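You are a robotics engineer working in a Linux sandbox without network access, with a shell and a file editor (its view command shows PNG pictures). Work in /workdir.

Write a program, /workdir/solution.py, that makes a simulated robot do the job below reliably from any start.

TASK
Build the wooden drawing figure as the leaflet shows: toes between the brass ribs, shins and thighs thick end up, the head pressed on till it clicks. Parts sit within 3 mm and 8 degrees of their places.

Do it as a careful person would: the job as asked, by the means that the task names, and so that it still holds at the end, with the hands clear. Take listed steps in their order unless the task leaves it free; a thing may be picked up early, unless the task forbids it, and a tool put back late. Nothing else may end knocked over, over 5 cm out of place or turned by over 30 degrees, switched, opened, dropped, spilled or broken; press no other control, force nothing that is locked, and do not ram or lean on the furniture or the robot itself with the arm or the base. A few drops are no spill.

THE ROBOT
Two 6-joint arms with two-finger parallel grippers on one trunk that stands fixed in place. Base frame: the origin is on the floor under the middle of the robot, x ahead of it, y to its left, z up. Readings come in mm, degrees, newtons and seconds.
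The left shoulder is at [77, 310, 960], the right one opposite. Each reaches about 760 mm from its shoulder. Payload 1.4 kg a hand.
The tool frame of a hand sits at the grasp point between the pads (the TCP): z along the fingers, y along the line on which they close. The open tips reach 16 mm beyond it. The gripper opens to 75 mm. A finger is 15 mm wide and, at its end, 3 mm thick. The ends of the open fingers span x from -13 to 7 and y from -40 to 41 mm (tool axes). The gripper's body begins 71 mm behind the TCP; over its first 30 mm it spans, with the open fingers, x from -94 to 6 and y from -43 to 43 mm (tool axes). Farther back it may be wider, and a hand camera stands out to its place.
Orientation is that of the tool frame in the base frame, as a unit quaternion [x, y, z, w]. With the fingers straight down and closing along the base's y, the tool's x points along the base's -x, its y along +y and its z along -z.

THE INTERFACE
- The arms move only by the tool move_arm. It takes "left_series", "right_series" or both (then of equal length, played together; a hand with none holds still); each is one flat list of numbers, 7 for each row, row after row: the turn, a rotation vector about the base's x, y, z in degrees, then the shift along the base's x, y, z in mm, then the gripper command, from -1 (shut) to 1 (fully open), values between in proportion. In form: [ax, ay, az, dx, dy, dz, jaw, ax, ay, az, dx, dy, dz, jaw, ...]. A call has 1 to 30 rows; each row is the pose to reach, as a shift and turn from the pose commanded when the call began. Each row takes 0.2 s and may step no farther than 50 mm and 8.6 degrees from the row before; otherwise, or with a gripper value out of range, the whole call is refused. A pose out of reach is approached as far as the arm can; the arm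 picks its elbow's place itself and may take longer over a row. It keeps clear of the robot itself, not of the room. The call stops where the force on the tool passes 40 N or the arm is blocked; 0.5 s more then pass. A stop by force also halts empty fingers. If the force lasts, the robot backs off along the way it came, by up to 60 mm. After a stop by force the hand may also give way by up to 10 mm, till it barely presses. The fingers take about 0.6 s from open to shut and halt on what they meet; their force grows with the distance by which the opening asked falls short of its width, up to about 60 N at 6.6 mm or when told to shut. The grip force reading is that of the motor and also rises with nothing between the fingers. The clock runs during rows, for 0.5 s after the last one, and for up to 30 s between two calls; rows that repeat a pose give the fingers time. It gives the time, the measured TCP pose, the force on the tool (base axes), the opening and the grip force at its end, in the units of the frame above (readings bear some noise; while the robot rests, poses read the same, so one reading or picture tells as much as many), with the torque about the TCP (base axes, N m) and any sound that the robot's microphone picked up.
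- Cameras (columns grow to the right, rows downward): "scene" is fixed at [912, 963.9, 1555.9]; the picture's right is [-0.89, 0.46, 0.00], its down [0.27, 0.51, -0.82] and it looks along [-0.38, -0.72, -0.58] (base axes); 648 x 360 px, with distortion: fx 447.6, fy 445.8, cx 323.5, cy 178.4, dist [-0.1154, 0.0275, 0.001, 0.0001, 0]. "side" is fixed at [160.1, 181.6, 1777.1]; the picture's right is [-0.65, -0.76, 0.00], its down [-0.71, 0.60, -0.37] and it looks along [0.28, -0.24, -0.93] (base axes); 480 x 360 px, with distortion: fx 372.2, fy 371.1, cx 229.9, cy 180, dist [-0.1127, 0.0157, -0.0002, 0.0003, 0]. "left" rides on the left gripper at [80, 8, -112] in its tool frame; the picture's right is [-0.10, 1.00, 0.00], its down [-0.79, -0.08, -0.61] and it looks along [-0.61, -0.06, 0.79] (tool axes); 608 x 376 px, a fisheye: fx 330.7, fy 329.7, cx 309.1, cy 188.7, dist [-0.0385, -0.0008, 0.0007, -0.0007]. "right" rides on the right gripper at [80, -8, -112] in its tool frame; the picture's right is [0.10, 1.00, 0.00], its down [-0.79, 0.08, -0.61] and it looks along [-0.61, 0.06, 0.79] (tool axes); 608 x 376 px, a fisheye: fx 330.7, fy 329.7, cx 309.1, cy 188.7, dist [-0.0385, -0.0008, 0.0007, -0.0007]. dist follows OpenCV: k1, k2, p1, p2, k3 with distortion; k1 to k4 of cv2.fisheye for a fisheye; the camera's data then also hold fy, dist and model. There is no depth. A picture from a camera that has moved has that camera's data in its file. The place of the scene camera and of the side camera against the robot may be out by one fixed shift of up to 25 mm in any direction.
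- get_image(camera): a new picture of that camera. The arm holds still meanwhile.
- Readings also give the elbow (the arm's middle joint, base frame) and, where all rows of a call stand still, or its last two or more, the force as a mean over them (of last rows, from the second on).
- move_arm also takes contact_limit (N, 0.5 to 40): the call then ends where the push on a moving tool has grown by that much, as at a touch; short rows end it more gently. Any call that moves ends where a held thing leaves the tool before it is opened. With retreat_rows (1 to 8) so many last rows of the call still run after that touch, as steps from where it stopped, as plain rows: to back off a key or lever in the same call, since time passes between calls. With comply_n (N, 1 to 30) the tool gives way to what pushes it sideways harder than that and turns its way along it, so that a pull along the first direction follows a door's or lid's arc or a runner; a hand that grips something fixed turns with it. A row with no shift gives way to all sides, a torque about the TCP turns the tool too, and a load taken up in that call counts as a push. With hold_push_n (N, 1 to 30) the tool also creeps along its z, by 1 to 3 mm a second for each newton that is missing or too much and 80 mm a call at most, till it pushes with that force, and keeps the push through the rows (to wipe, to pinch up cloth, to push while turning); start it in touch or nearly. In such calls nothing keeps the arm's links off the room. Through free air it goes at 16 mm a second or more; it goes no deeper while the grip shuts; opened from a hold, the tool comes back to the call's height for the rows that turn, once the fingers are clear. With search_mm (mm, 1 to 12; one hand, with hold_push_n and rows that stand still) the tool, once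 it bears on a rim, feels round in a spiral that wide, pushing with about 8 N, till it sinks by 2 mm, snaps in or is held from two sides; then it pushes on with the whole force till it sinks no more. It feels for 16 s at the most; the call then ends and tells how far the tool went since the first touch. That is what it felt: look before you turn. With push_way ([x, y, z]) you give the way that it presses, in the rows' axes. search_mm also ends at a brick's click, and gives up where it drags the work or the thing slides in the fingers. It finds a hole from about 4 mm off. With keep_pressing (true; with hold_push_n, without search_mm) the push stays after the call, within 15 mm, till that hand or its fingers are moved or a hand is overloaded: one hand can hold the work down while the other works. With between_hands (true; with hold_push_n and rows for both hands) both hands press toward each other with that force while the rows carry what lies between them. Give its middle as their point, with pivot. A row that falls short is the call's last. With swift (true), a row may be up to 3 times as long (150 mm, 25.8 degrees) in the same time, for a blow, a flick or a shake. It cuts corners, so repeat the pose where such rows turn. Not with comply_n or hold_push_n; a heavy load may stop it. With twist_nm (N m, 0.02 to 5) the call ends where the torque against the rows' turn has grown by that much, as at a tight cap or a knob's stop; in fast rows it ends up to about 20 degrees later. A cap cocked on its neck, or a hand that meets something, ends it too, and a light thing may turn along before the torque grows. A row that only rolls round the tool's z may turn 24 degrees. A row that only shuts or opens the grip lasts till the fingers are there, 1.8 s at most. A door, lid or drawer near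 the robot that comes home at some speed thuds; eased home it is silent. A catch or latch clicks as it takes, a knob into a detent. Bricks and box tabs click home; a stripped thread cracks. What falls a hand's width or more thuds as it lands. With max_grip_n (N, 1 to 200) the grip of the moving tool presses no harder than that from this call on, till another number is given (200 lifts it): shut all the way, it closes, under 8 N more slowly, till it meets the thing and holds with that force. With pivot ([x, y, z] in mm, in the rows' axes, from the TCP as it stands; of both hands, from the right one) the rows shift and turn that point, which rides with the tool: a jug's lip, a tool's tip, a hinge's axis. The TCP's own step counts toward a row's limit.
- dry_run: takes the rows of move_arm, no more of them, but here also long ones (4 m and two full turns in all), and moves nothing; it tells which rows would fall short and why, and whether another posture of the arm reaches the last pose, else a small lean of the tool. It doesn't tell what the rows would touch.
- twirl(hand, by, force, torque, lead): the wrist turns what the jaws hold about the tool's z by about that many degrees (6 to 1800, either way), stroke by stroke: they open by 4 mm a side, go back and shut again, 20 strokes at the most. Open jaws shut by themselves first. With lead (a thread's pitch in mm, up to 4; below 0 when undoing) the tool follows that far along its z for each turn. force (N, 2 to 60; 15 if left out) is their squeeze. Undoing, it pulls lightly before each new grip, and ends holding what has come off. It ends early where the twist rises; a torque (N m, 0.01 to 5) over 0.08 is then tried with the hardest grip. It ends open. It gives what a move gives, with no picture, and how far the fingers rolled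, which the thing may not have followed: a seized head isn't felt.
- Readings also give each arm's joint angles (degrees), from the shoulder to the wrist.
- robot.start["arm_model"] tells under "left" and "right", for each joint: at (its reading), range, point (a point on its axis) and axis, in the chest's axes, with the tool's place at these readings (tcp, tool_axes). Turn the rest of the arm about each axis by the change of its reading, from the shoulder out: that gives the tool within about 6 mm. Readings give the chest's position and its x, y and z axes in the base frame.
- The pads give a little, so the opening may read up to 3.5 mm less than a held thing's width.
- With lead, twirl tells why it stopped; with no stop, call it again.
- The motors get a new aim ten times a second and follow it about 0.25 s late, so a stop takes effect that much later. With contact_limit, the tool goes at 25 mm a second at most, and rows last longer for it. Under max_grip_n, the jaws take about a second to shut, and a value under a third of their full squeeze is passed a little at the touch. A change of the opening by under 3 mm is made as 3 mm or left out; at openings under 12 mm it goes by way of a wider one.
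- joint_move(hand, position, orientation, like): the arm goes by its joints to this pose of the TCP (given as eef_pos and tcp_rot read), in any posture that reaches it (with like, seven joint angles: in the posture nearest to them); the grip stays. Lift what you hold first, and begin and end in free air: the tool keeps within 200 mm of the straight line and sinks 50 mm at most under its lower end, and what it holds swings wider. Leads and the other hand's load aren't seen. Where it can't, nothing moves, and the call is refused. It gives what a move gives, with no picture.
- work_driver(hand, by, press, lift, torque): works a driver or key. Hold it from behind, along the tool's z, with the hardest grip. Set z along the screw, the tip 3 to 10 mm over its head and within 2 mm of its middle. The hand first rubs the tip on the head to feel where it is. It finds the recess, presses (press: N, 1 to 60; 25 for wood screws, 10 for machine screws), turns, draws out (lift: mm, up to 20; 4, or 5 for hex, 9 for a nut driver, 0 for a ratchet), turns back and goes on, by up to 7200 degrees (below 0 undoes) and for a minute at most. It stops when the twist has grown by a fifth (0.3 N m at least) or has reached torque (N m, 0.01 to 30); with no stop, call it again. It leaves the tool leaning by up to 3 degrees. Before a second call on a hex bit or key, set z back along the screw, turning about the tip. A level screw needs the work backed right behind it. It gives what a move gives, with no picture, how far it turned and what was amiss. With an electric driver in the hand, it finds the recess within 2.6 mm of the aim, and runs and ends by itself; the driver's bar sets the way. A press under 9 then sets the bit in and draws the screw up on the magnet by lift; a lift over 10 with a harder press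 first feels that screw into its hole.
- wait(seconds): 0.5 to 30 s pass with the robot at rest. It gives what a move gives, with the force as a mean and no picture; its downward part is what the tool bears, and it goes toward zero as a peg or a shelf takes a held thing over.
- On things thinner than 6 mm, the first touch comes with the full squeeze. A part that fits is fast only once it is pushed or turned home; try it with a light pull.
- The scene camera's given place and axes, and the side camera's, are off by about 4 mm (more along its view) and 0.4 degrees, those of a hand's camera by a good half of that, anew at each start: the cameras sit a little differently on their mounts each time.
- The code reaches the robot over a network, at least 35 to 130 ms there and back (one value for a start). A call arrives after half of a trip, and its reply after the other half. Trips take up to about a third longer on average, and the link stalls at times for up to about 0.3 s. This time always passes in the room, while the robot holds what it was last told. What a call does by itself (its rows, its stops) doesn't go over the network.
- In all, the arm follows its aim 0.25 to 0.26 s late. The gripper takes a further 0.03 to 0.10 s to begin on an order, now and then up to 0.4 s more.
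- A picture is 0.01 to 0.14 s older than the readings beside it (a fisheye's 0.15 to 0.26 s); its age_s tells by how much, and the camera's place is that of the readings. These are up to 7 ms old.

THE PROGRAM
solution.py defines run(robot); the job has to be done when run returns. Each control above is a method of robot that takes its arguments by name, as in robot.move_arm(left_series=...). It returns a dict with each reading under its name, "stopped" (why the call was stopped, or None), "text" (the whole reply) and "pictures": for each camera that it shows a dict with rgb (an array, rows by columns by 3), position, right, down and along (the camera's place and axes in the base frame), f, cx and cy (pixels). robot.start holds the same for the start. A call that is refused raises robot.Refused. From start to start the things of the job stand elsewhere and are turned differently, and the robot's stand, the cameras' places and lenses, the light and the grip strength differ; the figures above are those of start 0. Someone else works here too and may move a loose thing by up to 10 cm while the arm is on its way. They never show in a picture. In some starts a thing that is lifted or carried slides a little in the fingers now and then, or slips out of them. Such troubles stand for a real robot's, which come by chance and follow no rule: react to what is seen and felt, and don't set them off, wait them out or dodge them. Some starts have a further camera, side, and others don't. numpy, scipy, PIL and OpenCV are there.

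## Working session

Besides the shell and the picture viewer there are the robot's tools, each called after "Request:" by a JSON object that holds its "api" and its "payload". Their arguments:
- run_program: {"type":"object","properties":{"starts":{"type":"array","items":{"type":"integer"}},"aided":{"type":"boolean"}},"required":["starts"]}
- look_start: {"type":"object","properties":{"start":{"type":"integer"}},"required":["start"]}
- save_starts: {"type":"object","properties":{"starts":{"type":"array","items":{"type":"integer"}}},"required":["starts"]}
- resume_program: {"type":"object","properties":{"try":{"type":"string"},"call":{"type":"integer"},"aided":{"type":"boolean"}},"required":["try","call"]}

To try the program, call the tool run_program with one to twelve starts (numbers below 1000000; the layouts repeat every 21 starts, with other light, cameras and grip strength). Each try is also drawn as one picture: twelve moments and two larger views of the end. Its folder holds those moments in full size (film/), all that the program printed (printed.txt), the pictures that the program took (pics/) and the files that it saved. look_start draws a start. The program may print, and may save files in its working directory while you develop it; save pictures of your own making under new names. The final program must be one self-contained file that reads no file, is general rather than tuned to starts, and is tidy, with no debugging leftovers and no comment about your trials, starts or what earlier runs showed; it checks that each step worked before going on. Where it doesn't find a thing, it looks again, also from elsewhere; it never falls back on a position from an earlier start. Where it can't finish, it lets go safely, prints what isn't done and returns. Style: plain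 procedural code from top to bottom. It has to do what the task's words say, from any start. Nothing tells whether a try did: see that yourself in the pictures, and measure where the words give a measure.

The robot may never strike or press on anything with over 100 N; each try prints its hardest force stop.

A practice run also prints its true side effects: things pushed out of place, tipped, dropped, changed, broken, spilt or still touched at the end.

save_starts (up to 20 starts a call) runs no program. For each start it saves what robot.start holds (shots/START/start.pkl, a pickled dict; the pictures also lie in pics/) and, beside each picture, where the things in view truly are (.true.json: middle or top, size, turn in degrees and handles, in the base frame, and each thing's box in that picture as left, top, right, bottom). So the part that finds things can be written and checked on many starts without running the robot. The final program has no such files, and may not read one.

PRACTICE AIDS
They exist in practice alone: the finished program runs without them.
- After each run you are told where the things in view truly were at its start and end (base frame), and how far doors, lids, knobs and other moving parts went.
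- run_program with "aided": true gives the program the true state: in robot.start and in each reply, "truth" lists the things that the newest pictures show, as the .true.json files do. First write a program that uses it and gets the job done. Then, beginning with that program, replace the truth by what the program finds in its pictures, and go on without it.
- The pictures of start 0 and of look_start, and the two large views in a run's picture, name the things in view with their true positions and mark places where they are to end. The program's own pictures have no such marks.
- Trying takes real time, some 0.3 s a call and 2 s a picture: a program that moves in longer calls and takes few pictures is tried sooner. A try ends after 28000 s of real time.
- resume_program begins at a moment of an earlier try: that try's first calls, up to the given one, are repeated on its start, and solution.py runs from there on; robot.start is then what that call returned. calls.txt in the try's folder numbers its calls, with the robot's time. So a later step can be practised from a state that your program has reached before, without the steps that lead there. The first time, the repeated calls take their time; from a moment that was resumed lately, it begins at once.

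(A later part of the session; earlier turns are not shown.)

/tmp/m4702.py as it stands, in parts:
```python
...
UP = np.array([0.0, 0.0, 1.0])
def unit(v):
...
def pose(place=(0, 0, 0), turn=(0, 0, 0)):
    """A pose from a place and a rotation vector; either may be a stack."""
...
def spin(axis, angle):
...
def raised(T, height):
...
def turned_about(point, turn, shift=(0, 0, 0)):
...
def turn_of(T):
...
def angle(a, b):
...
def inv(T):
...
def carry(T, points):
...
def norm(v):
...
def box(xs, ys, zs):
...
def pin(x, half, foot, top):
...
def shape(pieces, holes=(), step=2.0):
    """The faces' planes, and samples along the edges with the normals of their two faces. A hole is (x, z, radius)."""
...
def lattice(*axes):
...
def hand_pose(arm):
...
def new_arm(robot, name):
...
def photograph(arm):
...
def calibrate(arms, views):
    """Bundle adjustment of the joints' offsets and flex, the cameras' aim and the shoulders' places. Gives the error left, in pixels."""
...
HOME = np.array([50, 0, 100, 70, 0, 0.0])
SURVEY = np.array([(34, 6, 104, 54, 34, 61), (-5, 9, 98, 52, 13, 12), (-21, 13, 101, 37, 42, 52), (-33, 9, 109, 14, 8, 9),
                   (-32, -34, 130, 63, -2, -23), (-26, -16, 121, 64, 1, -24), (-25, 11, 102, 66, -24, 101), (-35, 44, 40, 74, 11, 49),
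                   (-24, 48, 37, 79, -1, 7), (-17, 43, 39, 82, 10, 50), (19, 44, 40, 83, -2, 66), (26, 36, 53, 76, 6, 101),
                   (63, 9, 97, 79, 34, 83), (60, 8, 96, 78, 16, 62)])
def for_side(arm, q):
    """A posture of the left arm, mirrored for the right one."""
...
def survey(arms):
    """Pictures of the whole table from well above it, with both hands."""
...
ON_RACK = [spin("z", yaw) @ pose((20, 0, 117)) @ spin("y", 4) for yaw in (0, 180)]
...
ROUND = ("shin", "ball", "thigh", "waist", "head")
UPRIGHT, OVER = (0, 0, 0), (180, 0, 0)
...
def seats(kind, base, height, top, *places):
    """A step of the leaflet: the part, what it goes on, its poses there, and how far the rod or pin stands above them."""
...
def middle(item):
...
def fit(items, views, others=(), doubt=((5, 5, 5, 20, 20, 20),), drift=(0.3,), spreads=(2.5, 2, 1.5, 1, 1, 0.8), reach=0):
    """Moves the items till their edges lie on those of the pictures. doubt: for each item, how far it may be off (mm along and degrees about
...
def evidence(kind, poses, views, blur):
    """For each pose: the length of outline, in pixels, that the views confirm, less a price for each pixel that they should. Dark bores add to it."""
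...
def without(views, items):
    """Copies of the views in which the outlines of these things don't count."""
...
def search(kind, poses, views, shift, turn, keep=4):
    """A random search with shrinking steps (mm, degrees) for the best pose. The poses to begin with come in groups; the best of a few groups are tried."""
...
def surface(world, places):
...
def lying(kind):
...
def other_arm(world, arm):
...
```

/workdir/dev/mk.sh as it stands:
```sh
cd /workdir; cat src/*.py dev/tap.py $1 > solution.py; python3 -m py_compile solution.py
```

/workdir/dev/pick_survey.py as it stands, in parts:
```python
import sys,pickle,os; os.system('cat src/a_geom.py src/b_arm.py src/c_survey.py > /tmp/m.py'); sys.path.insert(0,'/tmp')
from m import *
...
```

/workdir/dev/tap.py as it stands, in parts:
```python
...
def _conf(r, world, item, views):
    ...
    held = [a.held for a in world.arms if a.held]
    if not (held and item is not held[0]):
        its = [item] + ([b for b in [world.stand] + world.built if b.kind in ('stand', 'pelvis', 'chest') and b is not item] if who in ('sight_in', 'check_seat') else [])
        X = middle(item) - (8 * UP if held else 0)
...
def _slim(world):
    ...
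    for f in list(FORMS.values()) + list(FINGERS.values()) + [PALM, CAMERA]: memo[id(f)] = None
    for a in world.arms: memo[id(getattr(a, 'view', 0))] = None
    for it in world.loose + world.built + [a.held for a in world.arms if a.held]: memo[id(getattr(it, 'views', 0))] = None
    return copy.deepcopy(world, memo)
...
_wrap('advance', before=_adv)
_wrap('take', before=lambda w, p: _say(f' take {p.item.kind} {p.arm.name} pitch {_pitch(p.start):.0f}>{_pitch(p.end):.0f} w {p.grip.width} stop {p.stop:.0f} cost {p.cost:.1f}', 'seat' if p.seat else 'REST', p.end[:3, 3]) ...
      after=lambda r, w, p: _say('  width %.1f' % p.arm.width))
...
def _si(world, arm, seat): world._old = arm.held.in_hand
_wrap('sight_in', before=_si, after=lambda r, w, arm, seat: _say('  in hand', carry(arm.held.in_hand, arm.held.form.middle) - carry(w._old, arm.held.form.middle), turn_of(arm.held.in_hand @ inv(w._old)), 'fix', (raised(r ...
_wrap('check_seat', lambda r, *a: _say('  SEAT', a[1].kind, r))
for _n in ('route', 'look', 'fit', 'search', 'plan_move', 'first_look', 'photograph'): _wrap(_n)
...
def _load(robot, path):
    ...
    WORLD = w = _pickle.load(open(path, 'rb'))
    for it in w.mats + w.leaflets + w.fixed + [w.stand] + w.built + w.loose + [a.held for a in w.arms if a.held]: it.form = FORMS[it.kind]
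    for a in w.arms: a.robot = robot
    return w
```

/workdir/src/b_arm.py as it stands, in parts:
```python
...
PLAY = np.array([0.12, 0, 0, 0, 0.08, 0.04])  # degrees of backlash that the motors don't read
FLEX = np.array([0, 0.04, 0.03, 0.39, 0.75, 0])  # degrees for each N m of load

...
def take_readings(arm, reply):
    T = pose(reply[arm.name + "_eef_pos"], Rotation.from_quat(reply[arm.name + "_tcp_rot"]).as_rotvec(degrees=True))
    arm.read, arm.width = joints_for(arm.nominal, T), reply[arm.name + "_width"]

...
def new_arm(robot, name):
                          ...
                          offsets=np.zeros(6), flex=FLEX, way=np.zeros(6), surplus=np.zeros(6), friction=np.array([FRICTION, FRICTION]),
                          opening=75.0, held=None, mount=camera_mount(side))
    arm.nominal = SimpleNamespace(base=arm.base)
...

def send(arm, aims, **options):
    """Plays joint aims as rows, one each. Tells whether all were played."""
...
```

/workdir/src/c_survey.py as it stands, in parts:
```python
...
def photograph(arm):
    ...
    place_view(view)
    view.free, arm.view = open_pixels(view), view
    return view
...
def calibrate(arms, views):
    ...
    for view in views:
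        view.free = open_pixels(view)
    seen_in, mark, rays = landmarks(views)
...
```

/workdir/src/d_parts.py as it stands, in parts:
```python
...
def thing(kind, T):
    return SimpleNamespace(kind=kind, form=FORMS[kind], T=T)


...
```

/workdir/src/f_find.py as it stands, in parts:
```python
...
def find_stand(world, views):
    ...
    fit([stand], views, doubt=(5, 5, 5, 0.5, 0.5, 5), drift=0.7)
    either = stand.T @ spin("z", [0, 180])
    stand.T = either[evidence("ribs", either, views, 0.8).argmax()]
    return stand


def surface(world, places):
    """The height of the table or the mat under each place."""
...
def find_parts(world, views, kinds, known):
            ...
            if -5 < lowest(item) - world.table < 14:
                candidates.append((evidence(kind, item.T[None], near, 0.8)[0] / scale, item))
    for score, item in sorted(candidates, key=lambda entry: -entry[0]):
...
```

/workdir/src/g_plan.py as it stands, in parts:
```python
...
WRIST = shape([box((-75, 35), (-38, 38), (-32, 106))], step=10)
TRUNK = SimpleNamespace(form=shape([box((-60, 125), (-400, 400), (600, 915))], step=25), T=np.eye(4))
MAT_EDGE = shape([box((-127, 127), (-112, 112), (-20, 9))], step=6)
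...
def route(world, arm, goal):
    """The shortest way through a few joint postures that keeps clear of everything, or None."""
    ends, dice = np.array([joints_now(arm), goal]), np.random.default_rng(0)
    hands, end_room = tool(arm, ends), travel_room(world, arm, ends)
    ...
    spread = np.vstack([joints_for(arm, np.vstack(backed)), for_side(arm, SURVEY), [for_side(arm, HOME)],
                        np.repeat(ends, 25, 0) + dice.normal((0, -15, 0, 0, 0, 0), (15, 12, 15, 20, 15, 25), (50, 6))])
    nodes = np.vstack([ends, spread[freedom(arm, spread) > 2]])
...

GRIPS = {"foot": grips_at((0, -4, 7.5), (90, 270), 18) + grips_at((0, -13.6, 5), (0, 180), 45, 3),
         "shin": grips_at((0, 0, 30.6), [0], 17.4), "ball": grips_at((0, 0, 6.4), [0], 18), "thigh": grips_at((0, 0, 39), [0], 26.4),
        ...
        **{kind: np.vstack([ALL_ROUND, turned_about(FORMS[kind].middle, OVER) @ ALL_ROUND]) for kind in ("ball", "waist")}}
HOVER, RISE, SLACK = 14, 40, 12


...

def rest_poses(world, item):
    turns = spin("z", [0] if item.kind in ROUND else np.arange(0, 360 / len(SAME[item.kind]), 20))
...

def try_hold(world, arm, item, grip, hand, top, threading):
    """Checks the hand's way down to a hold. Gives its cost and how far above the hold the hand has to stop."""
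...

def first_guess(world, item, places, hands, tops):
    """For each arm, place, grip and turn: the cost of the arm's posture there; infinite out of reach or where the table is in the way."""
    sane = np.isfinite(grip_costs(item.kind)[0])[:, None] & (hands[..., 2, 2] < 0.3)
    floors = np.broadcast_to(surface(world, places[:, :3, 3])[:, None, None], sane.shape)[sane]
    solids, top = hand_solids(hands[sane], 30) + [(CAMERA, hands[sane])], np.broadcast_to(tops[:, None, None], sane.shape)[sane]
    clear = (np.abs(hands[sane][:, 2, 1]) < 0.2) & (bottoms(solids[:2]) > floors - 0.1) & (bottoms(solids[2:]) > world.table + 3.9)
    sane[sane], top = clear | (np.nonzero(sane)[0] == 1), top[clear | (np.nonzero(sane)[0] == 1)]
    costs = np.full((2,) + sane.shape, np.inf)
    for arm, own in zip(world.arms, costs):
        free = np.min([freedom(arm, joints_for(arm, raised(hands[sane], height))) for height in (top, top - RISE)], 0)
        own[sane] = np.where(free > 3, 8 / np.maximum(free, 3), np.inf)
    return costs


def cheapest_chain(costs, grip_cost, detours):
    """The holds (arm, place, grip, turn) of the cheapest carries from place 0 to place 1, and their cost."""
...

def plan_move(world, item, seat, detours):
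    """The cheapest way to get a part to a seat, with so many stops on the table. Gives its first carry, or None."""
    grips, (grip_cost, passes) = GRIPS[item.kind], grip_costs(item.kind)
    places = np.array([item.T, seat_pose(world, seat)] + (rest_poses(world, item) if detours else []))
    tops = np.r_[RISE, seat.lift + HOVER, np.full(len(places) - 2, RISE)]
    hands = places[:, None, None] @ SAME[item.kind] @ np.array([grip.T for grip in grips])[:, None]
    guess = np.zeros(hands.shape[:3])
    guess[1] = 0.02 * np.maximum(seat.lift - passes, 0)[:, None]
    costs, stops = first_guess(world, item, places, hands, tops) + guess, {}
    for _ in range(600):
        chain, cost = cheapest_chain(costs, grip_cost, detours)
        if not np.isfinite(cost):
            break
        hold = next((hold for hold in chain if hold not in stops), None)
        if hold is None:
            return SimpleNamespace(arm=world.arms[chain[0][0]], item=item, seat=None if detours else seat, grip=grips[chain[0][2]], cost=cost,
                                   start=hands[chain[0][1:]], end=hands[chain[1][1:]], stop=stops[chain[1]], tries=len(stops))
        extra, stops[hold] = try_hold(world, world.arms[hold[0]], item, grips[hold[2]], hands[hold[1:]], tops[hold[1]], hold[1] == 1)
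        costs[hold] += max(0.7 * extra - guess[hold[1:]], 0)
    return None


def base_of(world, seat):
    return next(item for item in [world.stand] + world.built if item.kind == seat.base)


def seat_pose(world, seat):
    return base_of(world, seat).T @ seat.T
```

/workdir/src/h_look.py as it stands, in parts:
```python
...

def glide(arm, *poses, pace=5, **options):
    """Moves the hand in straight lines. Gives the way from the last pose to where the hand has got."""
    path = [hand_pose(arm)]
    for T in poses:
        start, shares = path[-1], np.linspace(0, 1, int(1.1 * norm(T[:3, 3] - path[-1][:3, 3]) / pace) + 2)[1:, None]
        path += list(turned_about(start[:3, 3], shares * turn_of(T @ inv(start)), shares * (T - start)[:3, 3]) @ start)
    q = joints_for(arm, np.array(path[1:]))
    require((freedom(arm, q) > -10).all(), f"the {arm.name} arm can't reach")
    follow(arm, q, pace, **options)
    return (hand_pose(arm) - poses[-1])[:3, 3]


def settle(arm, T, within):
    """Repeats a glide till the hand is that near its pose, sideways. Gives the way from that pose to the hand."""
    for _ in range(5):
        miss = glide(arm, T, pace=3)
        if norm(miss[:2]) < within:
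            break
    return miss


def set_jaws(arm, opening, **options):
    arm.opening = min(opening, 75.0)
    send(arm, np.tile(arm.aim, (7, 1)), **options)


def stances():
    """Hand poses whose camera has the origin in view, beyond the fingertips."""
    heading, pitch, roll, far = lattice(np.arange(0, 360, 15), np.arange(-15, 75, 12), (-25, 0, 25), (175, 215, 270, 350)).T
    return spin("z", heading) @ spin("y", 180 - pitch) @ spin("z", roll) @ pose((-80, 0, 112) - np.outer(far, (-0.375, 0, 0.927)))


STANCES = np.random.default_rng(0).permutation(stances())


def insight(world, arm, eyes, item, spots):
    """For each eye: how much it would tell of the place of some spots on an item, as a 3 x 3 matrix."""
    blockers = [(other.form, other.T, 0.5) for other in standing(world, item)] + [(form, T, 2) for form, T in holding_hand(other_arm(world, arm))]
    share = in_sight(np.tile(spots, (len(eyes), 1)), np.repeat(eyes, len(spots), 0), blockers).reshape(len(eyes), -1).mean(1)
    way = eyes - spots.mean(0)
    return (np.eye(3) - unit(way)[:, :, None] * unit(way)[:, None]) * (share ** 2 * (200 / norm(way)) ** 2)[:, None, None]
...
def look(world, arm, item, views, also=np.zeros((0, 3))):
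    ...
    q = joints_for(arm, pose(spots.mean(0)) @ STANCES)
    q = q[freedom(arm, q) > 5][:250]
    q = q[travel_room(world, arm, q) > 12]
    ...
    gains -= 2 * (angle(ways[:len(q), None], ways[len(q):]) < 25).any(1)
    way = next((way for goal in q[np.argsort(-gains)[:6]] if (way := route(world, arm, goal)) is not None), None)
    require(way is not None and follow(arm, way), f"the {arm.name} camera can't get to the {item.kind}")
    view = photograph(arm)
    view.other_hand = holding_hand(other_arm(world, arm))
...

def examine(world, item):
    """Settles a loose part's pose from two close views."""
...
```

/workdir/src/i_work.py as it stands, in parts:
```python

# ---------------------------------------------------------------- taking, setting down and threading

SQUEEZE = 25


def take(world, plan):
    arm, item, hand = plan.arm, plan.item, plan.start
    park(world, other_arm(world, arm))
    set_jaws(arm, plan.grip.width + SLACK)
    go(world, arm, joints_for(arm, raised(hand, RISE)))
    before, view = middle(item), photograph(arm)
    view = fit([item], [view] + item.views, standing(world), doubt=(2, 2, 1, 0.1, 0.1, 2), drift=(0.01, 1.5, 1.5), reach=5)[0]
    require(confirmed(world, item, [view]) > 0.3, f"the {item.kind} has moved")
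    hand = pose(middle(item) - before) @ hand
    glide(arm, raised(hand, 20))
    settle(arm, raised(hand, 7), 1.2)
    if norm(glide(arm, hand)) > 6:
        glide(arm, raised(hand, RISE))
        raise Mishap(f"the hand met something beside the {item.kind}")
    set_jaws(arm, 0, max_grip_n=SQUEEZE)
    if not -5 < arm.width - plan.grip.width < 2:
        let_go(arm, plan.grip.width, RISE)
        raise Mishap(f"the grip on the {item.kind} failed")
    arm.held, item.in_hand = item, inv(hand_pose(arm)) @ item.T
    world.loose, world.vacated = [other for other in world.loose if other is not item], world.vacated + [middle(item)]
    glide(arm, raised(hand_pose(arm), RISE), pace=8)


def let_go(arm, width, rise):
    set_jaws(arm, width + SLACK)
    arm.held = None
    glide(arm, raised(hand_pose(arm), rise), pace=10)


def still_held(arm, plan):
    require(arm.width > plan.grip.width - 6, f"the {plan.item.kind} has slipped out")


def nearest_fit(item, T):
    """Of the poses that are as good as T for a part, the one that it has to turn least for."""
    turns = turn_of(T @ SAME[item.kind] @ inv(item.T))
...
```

View /workdir/start0/pics/000_scene.png

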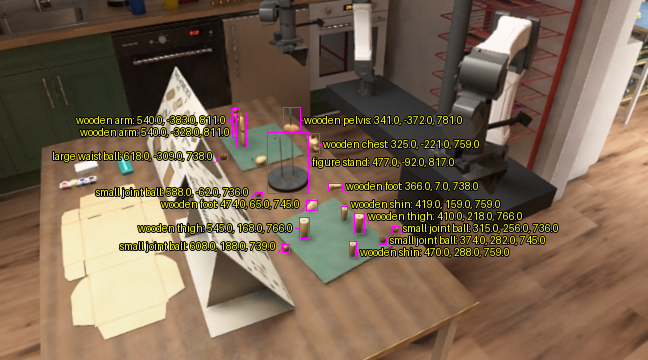

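```bash
cd /workdir && cp -r src /tmp/src_v1 && grep -n "\.view\b" src/*.py; python3 - <<'EOF'
import re
def sub(path, a, b):
    s=open(path).read(); assert s.count(a)==1,(path,a,s.count(a)); open(path,'w').write(s.replace(a,b))
# --- arm
p='src/b_arm.py'
sub(p,'''    arm.read, arm.width = joints_for(arm.nominal, T), reply[arm.name + "_width"]''','''    arm.read, arm.width, arm.reply = joints_for(arm.nominal, T), reply[arm.name + "_width"], reply''')
sub(p,'''opening=75.0, held=None, mount=camera_mount(side))''','''opening=75.0, held=None, way_out=0, astray=False, mount=camera_mount(side))''')
s=open(p).read(); i=s.index('def send('); s=s[:i]+'''def in_steps(arm, path, pace, turn=6):
    """The joint path, divided so that no step moves the tool farther than pace or turns it by more than turn."""
    steps = [path[0]]
    for a, b in zip(path, path[1:]):
        poses = tool(arm, np.linspace(a, b, 9))
        size = np.maximum(norm(np.diff(poses[:, :3, 3], axis=0)) / pace, norm(turn_of(poses[1:] @ inv(poses[:-1]))) / turn).max()
        steps += list(np.linspace(a, b, int(8 * size) + 2)[1:])
    return np.array(steps)


def send(arm, aims, **options):
    """Plays joint aims as rows. Tells whether all were played."""
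    aims = in_steps(arm.nominal, [arm.aim, *aims], 46, 8)[1:]
    for first in range(0, len(aims), 30):
        start, poses = tool(arm.nominal, arm.aim), tool(arm.nominal, aims[first:first + 30])
        rows = np.c_[turn_of(poses @ inv(start)), poses[:, :3, 3] - start[:3, 3], np.full(len(poses), arm.opening / 37.5 - 1)]
        take_readings(arm, arm.robot.move_arm(**{arm.name + "_series": rows.ravel().tolist()}, **options))
        if arm.reply["stopped"] or "short by" in arm.reply["text"]:
            arm.aim, arm.astray = arm.read, True
            return False
        arm.aim = aims[first:first + 30][-1]
    return True


def regain_aim(arm):
    """After a stop the commanded pose is only roughly known: commands a known one."""
    arm.aim, T = arm.read, tool(arm.nominal, arm.read)
    take_readings(arm, arm.robot.joint_move(hand=arm.name, position=T[:3, 3].tolist(), orientation=Rotation.from_matrix(T[:3, :3]).as_quat().tolist(),
                                            like=arm.reply[arm.name + "_joint angles"]))
    arm.astray = False


def trail(arm, way, load):
    return way * (np.where(way > 0, *arm.friction) + DRAG * np.abs(load)) + SAG * load


def follow(arm, path, pace=32, **options):
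    """Moves through true joint angles, leading each joint by its friction; slow moves learn what that is. Tells whether the arm got there."""
    path, aims, before = in_steps(arm, [joints_now(arm), *path], pace), [], arm.read
    resting = np.ptp(path, axis=0) < NEAR_ENOUGH
    for change, wanted, load in zip(np.diff(path, axis=0) * ~resting, as_read(arm, path[1:]), loads(arm, path[1:])):
        way = np.where(np.abs(change) > 0.015, np.sign(change), arm.way)
        arm.way, arm.surplus = way, arm.surplus * (way == arm.way) * np.exp(-np.abs(change) / 6)
        lead = trail(arm, way, load) + arm.surplus
        aims += [wanted + PLAY * way + lead] if aims else [before + 0.7 * lead, wanted + PLAY * way + lead]
    done = send(arm, np.where(resting, arm.aim, aims + aims[-1:] * 2), **options)
    surplus = np.clip(arm.aim - arm.read - trail(arm, way, load), -0.5, 0.5) * (done and pace <= 10)
    lesson = 0.15 * surplus * (way * (arm.read - before) > 0.15)
    arm.friction, arm.surplus = arm.friction + way * lesson * [way > 0, way < 0], surplus - lesson
    return done
'''
s=s.replace('''FLEX = np''','''NEAR_ENOUGH = np.array([0.07, 0.05, 0.08, 0.1, 0.2, 0.5])  # degrees of error for which a joint isn't moved
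FLEX = np''',1)
open(p,'w').write(s)
# --- survey
p='src/c_survey.py'
sub(p,'view.free, arm.view = open_pixels(view), view','view.free = open_pixels(view)')
# --- parts
p='src/d_parts.py'
sub(p,'''    return SimpleNamespace(kind=kind, form=FORMS[kind], T=T)
''','''    return SimpleNamespace(kind=kind, form=FORMS[kind], T=T, views=None, seat=None, rise=RISE)
''')
sub(p,'''KIT = [''','''HOVER, RISE, SLACK = 14, 40, 12  # mm: above a rod's tip, above a hold, and between the open fingers and a part
KIT = [''')
open(p,'a').write('''

def levelled(T, point):
    """The pose, turned about a point till its z is up."""
    return turned_about(point, unit(np.cross(T[:3, 2], UP)) * angle(T[:3, 2], UP)) @ T


def base_of(world, seat):
    return next(item for item in [world.stand] + world.built if item.kind == seat.base)


def seat_pose(world, seat):
    """The pose of a part in its seat, straight below the tip of what it goes on."""
    tip = base_of(world, seat).T @ raised(seat.T, seat.lift)
    return raised(levelled(tip, tip[:3, 3]), -seat.lift)


def open_seats(world):
    """The empty seats of the first step that isn't done."""
    empty = [[seat for seat in step if all(item.seat is not seat for item in world.built)] for step in STEPS]
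    return next(filter(None, empty), [])


def in_hands(world):
    return [arm.held for arm in world.arms if arm.held]
''')
# --- plan
p='src/g_plan.py'
sub(p,'box((-60, 125), (-400, 400), (600, 915))','box((-60, 152), (-400, 400), (600, 915))')
sub(p,'''    ends, dice = np.array([joints_now(arm), goal]), np.random.default_rng(0)''','''    ends = np.array([joints_now(arm), goal])''')
sub(p,'+ dice.normal((0, -15','+ world.dice.normal((0, -15')
sub(p,'HOVER, RISE, SLACK = 14, 40, 12\n','')
sub(p,'''grips_at((0, -13.6, 5), (0, 180), 45, 3)''','''grips_at((0, -18, 6), (90, 270), 17, 2) + grips_at((0, -13.6, 5), (0, 180), 45, 6)''')
s=open(p).read(); i=s.index('def rest_poses('); j=s.index('def try_hold('); k=s.index('def first_guess('); l=s.index('def cheapest_chain('); n=s.index('def plan_move(')
s=s[:i]+'''def rest_poses(world, item, on_its_side):
    """Poses in which a part could be set down: upright, and lying too if that is asked for."""
    spots, turns = pose(np.reshape(free_spots(world, item), (-1, 1, 3))), lying(item.kind)
    upright = turns[turns[:, 2, 2] > 0.99][:20 // min(len(SAME[item.kind]), 2)]
    flat = turns[np.abs(turns[:, 2, 2]) < 0.2][::2] if on_its_side else turns[:0]
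    return [*(spots @ upright).reshape(-1, 4, 4), *(spots[:3] @ flat).reshape(-1, 4, 4)]


'''+s[j:k]+'''def first_guess(world, item, places, hands, tops):
    """For each arm, place, grip and turn: the cost of the arm's posture there; infinite out of reach or where the table is in the way."""
    askew = np.abs(hands[..., 2, 1])
    sane = (hands[..., 2, 2] < 0.3) & (askew < np.where(np.arange(len(places)) < 2, 0.7, 0.2)[:, None, None])
    at, solids = np.nonzero(sane)[0], hand_solids(hands[sane], 30) + [(CAMERA, hands[sane])]
    sane[sane] = (bottoms(solids[:2]) > surface(world, places[:, :3, 3])[at] - 0.1) & (bottoms(solids[2:]) > world.table + 3.9)
    costs, top = np.full((2,) + sane.shape, np.inf), tops[np.nonzero(sane)[0]]
    for arm, own in zip(world.arms, costs):
        free = np.min([freedom(arm, joints_for(arm, raised(hands[sane], height))) for height in (top, top - RISE)], 0)
        own[sane] = np.where(free > 3, 8 / np.maximum(free, 3) + 2 * askew[sane], np.inf)
    return costs


'''+s[l:n]+'''def plan_move(world, item, seat, detours):
    """The cheapest way to get a part to a seat, with so many stops on the table. Gives its first carry, or None."""
    holder = next((arm for arm in world.arms if arm.held is item), None)
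    (grip_cost, passes), grips = grip_costs(item.kind), GRIPS[item.kind]
    grips = [SimpleNamespace(T=inv(item.in_hand), width=item.width) if holder else grips[0]] + grips
    grip_cost = np.r_[0 if holder else np.inf, grip_cost + world.setbacks * world.dice.random(len(grip_cost))]
    places = np.array([item.T, seat_pose(world, seat)] + (rest_poses(world, item, detours > 1) if detours else []))
    tops = np.r_[item.rise, seat.lift + HOVER, np.full(len(places) - 2, RISE)]
    hands = places[:, None, None] @ SAME[item.kind] @ np.array([grip.T for grip in grips])[:, None]
    guess = np.zeros(hands.shape[:3])
    guess[1, 1:] = 0.02 * np.maximum(seat.lift - passes, 0)[:, None]
    costs, stops = first_guess(world, item, places, hands, tops) + guess, {}
    costs[:, 2:] += 2 * (places[2:, 2, 2] < 0.5)[:, None, None]
    costs[:, 2:, 0] += 0.1
    if holder:
        costs[:, 0], hold = np.inf, (int(holder is world.arms[1]), 0, 0, 0)
        costs[hold], stops[hold] = 0, 0
    for _ in range(600):
        chain, cost = cheapest_chain(costs, grip_cost, detours)
        if not np.isfinite(cost):
            break
        hold = next((hold for hold in chain if hold not in stops), None)
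        if hold is None:
            return SimpleNamespace(arm=world.arms[chain[0][0]], item=item, seat=None if detours else seat, width=grips[chain[0][2]].width, cost=cost,
                                   start=hands[chain[0][1:]], end=hands[chain[1][1:]], stop=stops[chain[1]])
        extra, stops[hold] = try_hold(world, world.arms[hold[0]], item, grips[hold[2]], hands[hold[1:]], tops[hold[1]], hold[1] == 1)
        costs[hold] += max(0.7 * extra - guess[hold[1:]], 0)
    return None
'''
s=s.replace("    costs[:, 2:, 0] += 0.1\n","")
open(p,'w').write(s)
EOF
cat > dev/plan1.py <<'EOF'
from rep import *
m=build()
def pitch(T): return np.degrees(np.arccos(-T[2,2]))*(1 if T[2,0]<0 else -1)
for s in map(int,sys.argv[1:]):
    w,views=offline_world(m,s); line=''; t0=time.time(); w.setbacks=0; w.dice=np.random.default_rng(0)
    for it in w.loose: it.rise=m.RISE
    while left:=m.open_seats(w):
        kind=left[0].kind; t=time.time()
        its=[x for x in w.loose if x.kind==kind]
        for d in range(3):
            for it in its:
                P=[(p,seat) for seat in left if (p:=m.plan_move(w,it,seat,d))]
                if P: break
            if P: break
        p,seat=min(P,key=lambda e:e[0].cost) if P else (None,left[0])
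        if not p: pickle.dump((w.loose,w.built,w.vacated,it),open(f'/tmp/fail{s}{kind}.pkl','wb'))
        if not p or d or p.cost>4.5 or time.time()-t>8 or kind=='foot': line+=f' {kind}'+(f'{"+"*d}:{p.arm.name[0]} {pitch(p.start):.0f}'+(f'>{pitch(p.end):.0f}' if abs(pitch(p.end)-pitch(p.start))>5 else '')+(f' f{p.stop:.0f}' if p.stop else '')+(f' c{p.cost:.0f}' if p.cost>3 else '')+(f' w{p.width:.0f}' if kind in('foot','pelvis','chest','arm') else '') if p else ':FAIL')+(f' t{time.time()-t:.0f}' if time.time()-t>5 else '')+' |'
        w.loose=[x for x in w.loose if x is not it]; w.vacated.append(it.T[:3,3]); w.built.append(m.thing(kind,m.seat_pose(w,seat))); w.built[-1].seat=seat
    print(s,line,'%.0fs'%(time.time()-t0),flush=True)
EOF
time sh dev/all.sh dev/plan1.py
```

```text
src/c_survey.py:30:    view.free, arm.view = open_pixels(view), view
0  foot:l 48 f84 c4 w18 | foot:r -17>18 f88 c11 w45 | 20s
1  foot+:l 24 c4 w18 t6 | foot:FAIL | ball:r 48 t9 | ball:r 30 f4 t8 | ball:FAIL | waist:FAIL t6 | head:FAIL t8 | 50s
2  foot:r 48 f96 c4 w18 | foot+:l 36 c4 w18 | 11s
3  foot:l -30 f56 c9 w17 | foot+:l 0 c4 w18 | ball:r 24 f4 t9 | 31s
4  foot:r 18 f108 c4 w18 | foot+:r -22>-6 c6 w18 | ball:r 0 f4 t11 | 28s
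5  foot:r 48 f84 c3 w18 | foot:r 48 f88 c4 w18 | chest:r 60 f8 c5 w12 | 8s
6  foot:r 48 f84 c4 w18 | foot+:l 0 c5 w18 | chest:r -42 f4 c5 w12 | 14s
7  foot+:l 6 c5 w18 | foot+:l 36 c6 w18 | arm:FAIL | arm:FAIL | 13s
8  foot:r 30 f100 c4 w18 | foot+:l 24>12 c5 w18 | ball:r -18 t9 | chest:FAIL | 37s
9  foot:l 48 f36 c7 w17 | foot+:l 18 c4 w18 | chest:r 60 f8 c5 w12 | 19s
10  foot:l 42 f100 c4 w18 | foot+:l 6 c5 w18 t8 | head++:r -23>-16 c6 | 22s
12  foot:l 48 f96 c4 w18 | foot:l 42 f100 c4 w18 | ball:r 18 f4 t10 | pelvis+:r 43>-54 c3 w5 | arm:FAIL | 19s
13  foot:l 36 f100 c4 w18 | foot+:l 0 c5 w18 | chest:r 60 f8 c5 w12 | head++:r 37 c7 | 15s
18  foot:l 48 f92 c4 w18 | foot:l 42 f100 c4 w18 | waist:FAIL t15 | chest:l 60 f8 c5 w12 | head:FAIL | 34s
19  foot:l -12 f112 c5 w18 | foot+:l 30 c5 w18 | ball:FAIL | pelvis+:l 54 w5 | arm:l 70 c5 w22 | arm:FAIL | head:FAIL | 18s
20  foot:l 43>54 f40 w18 | foot++:l 6>12 c31 w45 t5 | head++:r -25 c6 | 26s
real	3m15.096s
user	6m10.002s
sys	0m1.331s
```

```bash
cd /workdir && python3 - <<'EOF'
def sub(path, a, b):
    s=open(path).read(); assert s.count(a)==1,(path,a,s.count(a)); open(path,'w').write(s.replace(a,b))
p='src/h_look.py'
s=open(p).read(); i=s.index('def go('); j=s.index('def set_jaws(')
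s=s[:i]+'''def glide(arm, *poses, pace=5, **options):
    """Moves the hand in straight lines. Gives the way from the last pose to where the hand has got."""
    path = [hand_pose(arm)]
    for T in poses:
        start, shares = path[-1], np.linspace(0, 1, int(1.1 * norm(T[:3, 3] - path[-1][:3, 3]) / pace) + 2)[1:, None]
        path += list(turned_about(start[:3, 3], shares * turn_of(T @ inv(start)), shares * (T - start)[:3, 3]) @ start)
    q = joints_for(arm, np.array(path[1:]))
    require((freedom(arm, q) > -10).all(), f"the {arm.name} arm can't reach")
    follow(arm, q, pace, **options)
    return (hand_pose(arm) - poses[-1])[:3, 3]


def come_down(arm, T, within):
    """Lowers the hand to a pose, and again from a little above till it ends that near, sideways."""
    for _ in range(5):
        glide(arm, raised(T, 14), raised(T, 8))
        glide(arm, raised(T, 4), pace=3)
        if norm(glide(arm, T, pace=3)[:2]) < within:
            break


def withdraw(arm):
    """Lifts the hand straight out of the tight place that it may be in."""
    height, arm.way_out = arm.way_out - hand_pose(arm)[2, 3], 0
    if height > 3:
        glide(arm, raised(hand_pose(arm), height), pace=8)


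def go(world, arm, *goals):
    """Takes the arm to the first of these postures that it finds a free way to."""
    withdraw(arm)
    way = next((way for goal in goals if (way := route(world, arm, goal)) is not None), None)
    require(way is not None, f"the {arm.name} arm finds no free way")
    require(follow(arm, way), f"the {arm.name} arm was stopped")


def park(world, arm):
    if np.abs(joints_now(arm) - for_side(arm, HOME)).max() > 5:
        go(world, arm, for_side(arm, HOME))
    if arm.astray:
        regain_aim(arm)


'''+s[j:]
s=s.replace('''STANCES = np.random.default_rng(0).permutation(stances())''','''STANCES = stances()''')
s=s.replace('''q = q[freedom(arm, q) > 5][:250]''','''q = world.dice.permutation(q[freedom(arm, q) > 5])[:250]''')
s=s.replace('''    way = next((way for goal in q[np.argsort(-gains)[:6]] if (way := route(world, arm, goal)) is not None), None)
    require(way is not None and follow(arm, way), f"the {arm.name} camera can't get to the {item.kind}")
''','''    go(world, arm, *q[np.argsort(-gains)[:6]])
''')
i=s.index('def examine(')
s=s[:i]+'''def look_twice(world, arm, item, views=(), also=np.zeros((0, 3))):
    first = look(world, arm, item, list(views), also)
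    return [*views, first, look(world, arm, item, [*views, first], also)]


def examine(world, item):
    """Settles a loose part's pose from two close views."""
    arm = nearest_arm(world, item)
    park(world, other_arm(world, arm))
    views = look_twice(world, arm, item)
    poses = item.T[None] if item.kind == "arm" else np.vstack([resting(world, item.kind, middle(item), 3), [[item.T] * 9]])
    item.T = search(item.kind, poses, without(views, world.mats + standing(world, item)), 1.5, 6, keep=8)
    item.views = fit([item], views, standing(world), doubt=(3, 3, 3, 10, 10, 10), drift=0.7)
    if confirmed(world, item, item.views) < 0.35:
        world.refuted.append(item)
        raise Mishap(f"the {item.kind} isn't where it was")
    if item.kind in ("ball", "waist") and item.T[2, 2] < 0:
        item.T = item.T @ turned_about(item.form.middle, OVER)
    if angle(item.T[:3, 2], UP) < (15 if item.kind in ROUND else 2.5):
        item.T = levelled(item.T, middle(item))


def fit_base(world, seat, views, drift):
    """Finds what a part goes on in the views, and shifts the rest of the figure with it. Gives the views as corrected."""
    base = base_of(world, seat)
    before, tilt = middle(base), 0.3 if base is world.stand else 2
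    base.T = levelled(base.T, before)
    views = fit([base], views, standing(world) + in_hands(world), doubt=(3, 3, 2, tilt, tilt, 3), drift=drift, reach=7)
    require(confirmed(world, base, views) > 0.3, f"the {base.kind} isn't where it was")
    for item in [world.stand] + world.built:
        item.T = pose((middle(base) - before) * (item is not base)) @ item.T
    return views
'''
open(p,'w').write(s)

open('src/i_work.py','w').write('''

# ---------------------------------------------------------------- taking, setting down and threading

SQUEEZE = 25


def take(world, plan):
    arm, item, hand = plan.arm, plan.item, plan.start
    park(world, other_arm(world, arm))
    set_jaws(arm, plan.width + SLACK)
    go(world, arm, joints_for(arm, raised(hand, item.rise)))
    before, views, item.views = middle(item), item.views, None
    view = fit([item], [photograph(arm)] + views, standing(world), doubt=(2, 2, 1, 0.1, 0.1, 2), drift=(0.01, 1.5, 1.5), reach=5)[0]
    require(confirmed(world, item, [view]) > 0.3, f"the {item.kind} has moved")
    hand = pose(middle(item) - before) @ hand
    arm.way_out = hand[2, 3] + item.rise
    come_down(arm, raised(hand, 5), 1.5)
    require(norm(glide(arm, hand, pace=3)) < 6, f"the hand met something beside the {item.kind}")
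    set_jaws(arm, 0, max_grip_n=SQUEEZE)
    if not -5 < arm.width - plan.width < 2:
        let_go(arm, plan.width)
        raise Mishap(f"the grip on the {item.kind} failed")
    arm.held, item.in_hand, item.width, item.rise = item, inv(hand_pose(arm)) @ item.T, plan.width, RISE
    world.loose, world.vacated = [other for other in world.loose if other is not item], world.vacated + [middle(item)]
    withdraw(arm)


def let_go(arm, width):
    set_jaws(arm, width + SLACK)
    arm.held = None
    withdraw(arm)


def has_slipped(arm):
    return arm.width < 0.55 * arm.held.width


def set_down(world, arm, hand):
    item = arm.held
    go(world, arm, joints_for(arm, raised(hand, RISE)))
    require(not has_slipped(arm), f"the {item.kind} has slipped out")
    arm.way_out = hand[2, 3] + RISE
    glide(arm, raised(hand, 10))
    glide(arm, raised(hand, -1), pace=3)
    item.T = hand @ item.in_hand
    world.loose.append(item)
    let_go(arm, item.width)


def nearest_fit(item, T):
    """Of the poses that are as good as T for a part, the one that it has to turn least for."""
    turns = turn_of(T @ SAME[item.kind] @ inv(item.T))
    k = norm(turns).argmin()
    return turned_about(T[:3, 3], -turns[k] * UP * (item.kind in ROUND)) @ T @ SAME[item.kind][k]


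def sight_in(world, arm, seat):
    """Measures the held part and what it goes on with both cameras. Gives the part's pose in its seat."""
    item, base, helper, drift = arm.held, base_of(world, seat), other_arm(world, arm), (0.01, 1.5, 1.5)
    own = photograph(arm)
    require(not has_slipped(arm), f"the {item.kind} has slipped out")
    item.T = own.hand @ item.in_hand
    views = look_twice(world, helper, item, [own], carry(seat_pose(world, seat), lattice((-3, 3), (-3, 3), seat.lift - np.array([-1, 5, 10]))))
    park(world, helper)
    views = fit_base(world, seat, views, drift)
    x, z, swing = lattice(np.arange(-9, 10, 3), np.arange(-9, 10, 3), np.arange(-45, 46, 9)).T
    slid = own.hand @ turned_about(np.array([0, 0, 8]), np.outer(swing, (0, 1, 0)), np.c_[x, 0 * x, z]) @ item.in_hand
    for poses in (item.T[None], slid):
        item.T = search(item.kind, poses, without(views, standing(world)), 1, 3)
        views = fit([item, base], views, standing(world), doubt=[(2, 2, 2, 6, 6, 6), (2, 2, 1, 0.3, 0.3, 1)], drift=drift)
        if (match := confirmed(world, item, views)) > 0.48:
            break
    require(match > 0.3, f"the {item.kind} isn't seen in the hand")
    item.in_hand = inv(views[0].hand) @ item.T
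    return nearest_fit(item, seat_pose(world, seat))


def onto_tip(world, arm, hand):
    """Lowers the held part past the hand's pose at the tip; where it is blocked, tries again a little to the side."""
    for attempt in range(3):
        aim = pose(np.r_[world.dice.normal(0, 0.5 * attempt, 2), 0]) @ hand
        come_down(arm, raised(aim, 2.5), 1)
        glide(arm, raised(aim, -4), pace=3)
        if glide(arm, raised(aim, -10), pace=3)[2] < 4.5:
            return
        glide(arm, raised(hand_pose(arm), 8))
    glide(arm, raised(hand, HOVER))


def thread(world, plan):
    """Puts the held part on its rod or pin. Tells whether it did; it doesn't where the part lies in the hand otherwise than planned."""
    arm, item, seat = plan.arm, plan.item, plan.seat
    go(world, arm, joints_for(arm, raised(plan.end, seat.lift + HOVER)))
    for attempt in range(6):
        arm.way_out = plan.end[2, 3] + seat.lift + HOVER
        goal = sight_in(world, arm, seat)
        hand, off = goal @ inv(item.in_hand), (item.T - goal)[:3, 3]
        if off[2] < seat.lift - 4 and norm(off[:2]) < 2.5:
            break
        withdraw(arm)
        if norm((hand - plan.end)[:3, 3]) > 10 or norm(turn_of(hand @ inv(plan.end))) > 10:
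            return False
        arm.way_out = hand[2, 3] + seat.lift + HOVER
        onto_tip(world, arm, raised(hand, seat.lift))
    else:
        raise Mishap(f"the {item.kind} doesn't go on")
    for height in np.arange(plan.stop + 0.5, off[2], 30)[::-1]:
        if glide(arm, raised(hand, height))[2] > 5:
            break
    item.T, item.seat = goal, seat
    world.built.append(item)
    let_go(arm, item.width)
    return True


def check_seat(world, item):
    """Makes sure that a part has sunk into its seat. One that hasn't counts as loose again."""
    arm, seat, views = nearest_arm(world, item), item.seat, []
    park(world, other_arm(world, arm))
    set_jaws(arm, 75)
    for heights in ([0], np.arange(0, seat.lift, 3)):
        views = fit_base(world, seat, look_twice(world, arm, item, views), 0.7)
        goal = nearest_fit(item, seat_pose(world, seat))
        poses = raised(goal, heights)[:, None] @ spin("z", [0] if item.kind in ROUND else np.arange(-60, 61, 10))
        item.T = search(item.kind, poses, without(views, standing(world, item)), 1, 4)
        item.views = fit([item], views, standing(world), doubt=(2, 2, 2, 5, 5, 8), drift=0.3)[-2:]
        seen, height, turn = confirmed(world, item, item.views) > 0.3, item.T[2, 3] - goal[2, 3], turn_of(item.T @ inv(nearest_fit(item, goal)))
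        if seen and height < 4 and abs(turn[2]) < 8:
            item.T, item.views = goal, None
            return
        item.T, found = goal, item.T
    world.built = [other for other in world.built if other is not item]
    require(seen, f"the {item.kind} isn't in its seat")
    item.T, item.seat, item.rise = found, None, max(seat.lift + HOVER - height, RISE)
    world.loose.append(item)


def choose(world, seats):
    """The plan for the part in hand, or for the part that gets to one of these seats with the fewest stops."""
    kind = seats[0].kind
    items = in_hands(world) or sorted((item for item in world.loose if item.kind == kind), key=lambda item: -item.rise)
    require(items, f"no {kind} is to be seen")
    for detours in range(3):
        for item in items:
            if not item.views and not in_hands(world):
                examine(world, item)
            plans = [plan for seat in seats if (plan := plan_move(world, item, seat, detours))]
            if plans:
                return min(plans, key=lambda plan: plan.cost)
    raise Mishap(f"no grip gets a {kind} to its place")


def advance(world, seats):
    """Brings one part to one of these seats, or at least nearer to it."""
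    plan = choose(world, seats)
    if not plan.arm.held:
        take(world, plan)
    if not plan.seat:
        set_down(world, plan.arm, plan.end)
    elif thread(world, plan):
        check_seat(world, plan.item)
        world.setbacks = 0


# ---------------------------------------------------------------- the job

def take_stock(world, views):
    """Finds the stand, the rack and the parts that are still on the table."""
    find_stand(world, views[len(views) // 2:])
    placed = [item.kind for item in world.built + in_hands(world) + world.racked]
    kinds = [kind for kind in set(KIT) for _ in range(KIT.count(kind) - placed.count(kind))]
    found = find_parts(world, views, kinds, world.leaflets + world.fixed + [world.stand] + world.built + world.racked)
    world.loose = world.racked + [item for kind in sorted(set(kinds)) for item in [item for item in found if item.kind == kind][:kinds.count(kind)]]


def first_look(robot):
    arms = [new_arm(robot, name) for name in ("left", "right")]
    views = survey(arms)
    calibrate(arms, views)
    world = SimpleNamespace(arms=arms, mats=level(arms, views), built=[], loose=[], vacated=[], refuted=[], setbacks=0, dice=np.random.default_rng(0))
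    world.table = world.mats[0].T[2, 3]
    world.leaflets = find_leaflets(world, views)
    find_stand(world, views[len(SURVEY):])
    kinds = [kind for kind in KIT if kind != "arm"] + ["rack"]
    found = find_parts(world, views, kinds, world.leaflets + [world.stand])
    rack = next(item for item in found if item.kind == "rack")
    world.fixed, world.racked = [thing("holder", rack.T)], [thing("arm", rack.T @ T) for T in ON_RACK]
    world.loose = world.racked + [item for kind in sorted(set(KIT)) for item in [item for item in found if item.kind == kind][:KIT.count(kind)]]
    return world


def recover(world):
    """Takes the hands clear and looks the whole table over again."""
    views = []
    for arm in world.arms:
        if arm.held and has_slipped(arm):
            arm.held = None
        if not arm.held and arm.width < 75:
            set_jaws(arm, arm.width + SLACK)
        withdraw(arm)
    for arm in sorted(world.arms, key=lambda arm: arm.held is not None):
        park(world, arm)
    for arm in world.arms:
        if not arm.held:
            set_jaws(arm, 75)
        for q in for_side(arm, SURVEY):
            if travel_room(world, arm, q[None])[0] > 15:
                go(world, arm, q)
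                views.append(photograph(arm))
        park(world, arm)
    world.racked = [item for item in world.racked if any(item is other for other in world.loose + world.racked) and not hasattr(item, "in_hand")]
    take_stock(world, views)


def run(robot):
    world, unsure, mishaps = first_look(robot), False, 0
    for _ in range(70):
        try:
            if unsure:
                recover(world)
            if not open_seats(world) or mishaps > 8:
                break
            advance(world, open_seats(world))
            unsure = False
        except (Mishap, robot.Refused) as trouble:
            print("Trouble:", trouble)
            unsure, mishaps, world.setbacks = True, mishaps + 1, world.setbacks + 1
            if mishaps > 9:
                break
    for arm in world.arms:
        park(world, arm)
''')
p='src/f_find.py'
sub(p,'''    either = stand.T @ spin("z", [0, 180])
    stand.T = either[evidence("ribs", either, views, 0.8).argmax()]
    return stand
''','''    either = stand.T @ spin("z", [0, 180])
    feet = sum(evidence("foot", either @ item.seat.T, views, 0.8) for item in world.built[:2])
    stand.T, world.stand = either[(evidence("ribs", either, views, 0.8) + feet).argmax()], stand
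    for item in world.built:
        item.T = seat_pose(world, item.seat)
''')
sub(p,'''                candidates.append((evidence(kind, item.T[None], near, 0.8)[0] / scale, item))''','''                doubts = sum(other.kind == kind and norm(middle(other) - middle(item)) < 12 for other in world.refuted)
                candidates.append((evidence(kind, item.T[None], near, 0.8)[0] / scale * 0.5 ** doubts, item))''')
# tap
p='dev/tap.py'
sub(p,"if who in ('sight_in', 'check_seat') else [])","if who in ('sight_in', 'check_seat') else [])")
sub(p,"    if not (held and item is not held[0]):","    if who != 'fit_base' or r < 0.35:")
sub(p,"w {p.grip.width}","w {p.width}")
sub(p,"'fix', (raised(r, seat.lift + HOVER) - hand_pose(arm))[:3, 3], turn_of(r @ inv(hand_pose(arm)))))","'off', (arm.held.T - raised(r, seat.lift))[:3, 3], turn_of(arm.held.T @ inv(r))))")
sub(p,"_wrap('check_seat', lambda r, *a: _say('  SEAT', a[1].kind, r))","""_wrap('check_seat', lambda r, w, it: _say('  SEAT', it.kind, it.seat is not None))
_wrap('recover', lambda r, w: _say('  STOCK', w.stand.T[:3, 3], [(i.kind, *middle(i)[:2].round().astype(int).tolist(), round(getattr(i, 'score', 0))) for i in w.loose]), lambda w: _say('== recover'))
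_wrap('set_down', before=lambda w, a, h: _say(' set_down', a.name, h[:3, 3]))
_wrap('thread', before=lambda w, p: _say(f' thread {p.item.kind} {p.arm.name} pitch {_pitch(p.end):.0f} stop {p.stop:.0f}'))
_print = print
def print(*a, **k):
    _print(*a, **k)
    if not k: _say('** PRINT', *a)""")
sub(p,"    for a in world.arms: memo[id(getattr(a, 'view', 0))] = None\n","    for a in world.arms: memo[id(a.reply)] = None\n    for st in STEPS:\n        for k, se in enumerate(st): memo[id(se)] = (STEPS.index(st), k)\n")
sub(p,"for it in world.loose + world.built + [a.held","for it in world.loose + world.built + world.refuted + world.racked + [a.held")
sub(p,"it.form = FORMS[it.kind]\n","it.form = FORMS[it.kind]\n    for it in w.built: it.seat = STEPS[it.seat[0]][it.seat[1]]\n    for it in w.refuted: it.form = FORMS[it.kind]\n")
sub(p,"for a in w.arms: a.robot = robot","for a in w.arms: a.robot = robot; a.reply = robot.start")
sub(p,"memo[id(se)] = (STEPS.index(st), k)","memo[id(se)] = (next(n for n, x in enumerate(STEPS) if x is st), k)")
EOF
sh dev/mk.sh; python3 -c "import solution"
```

```text
(no output)
```

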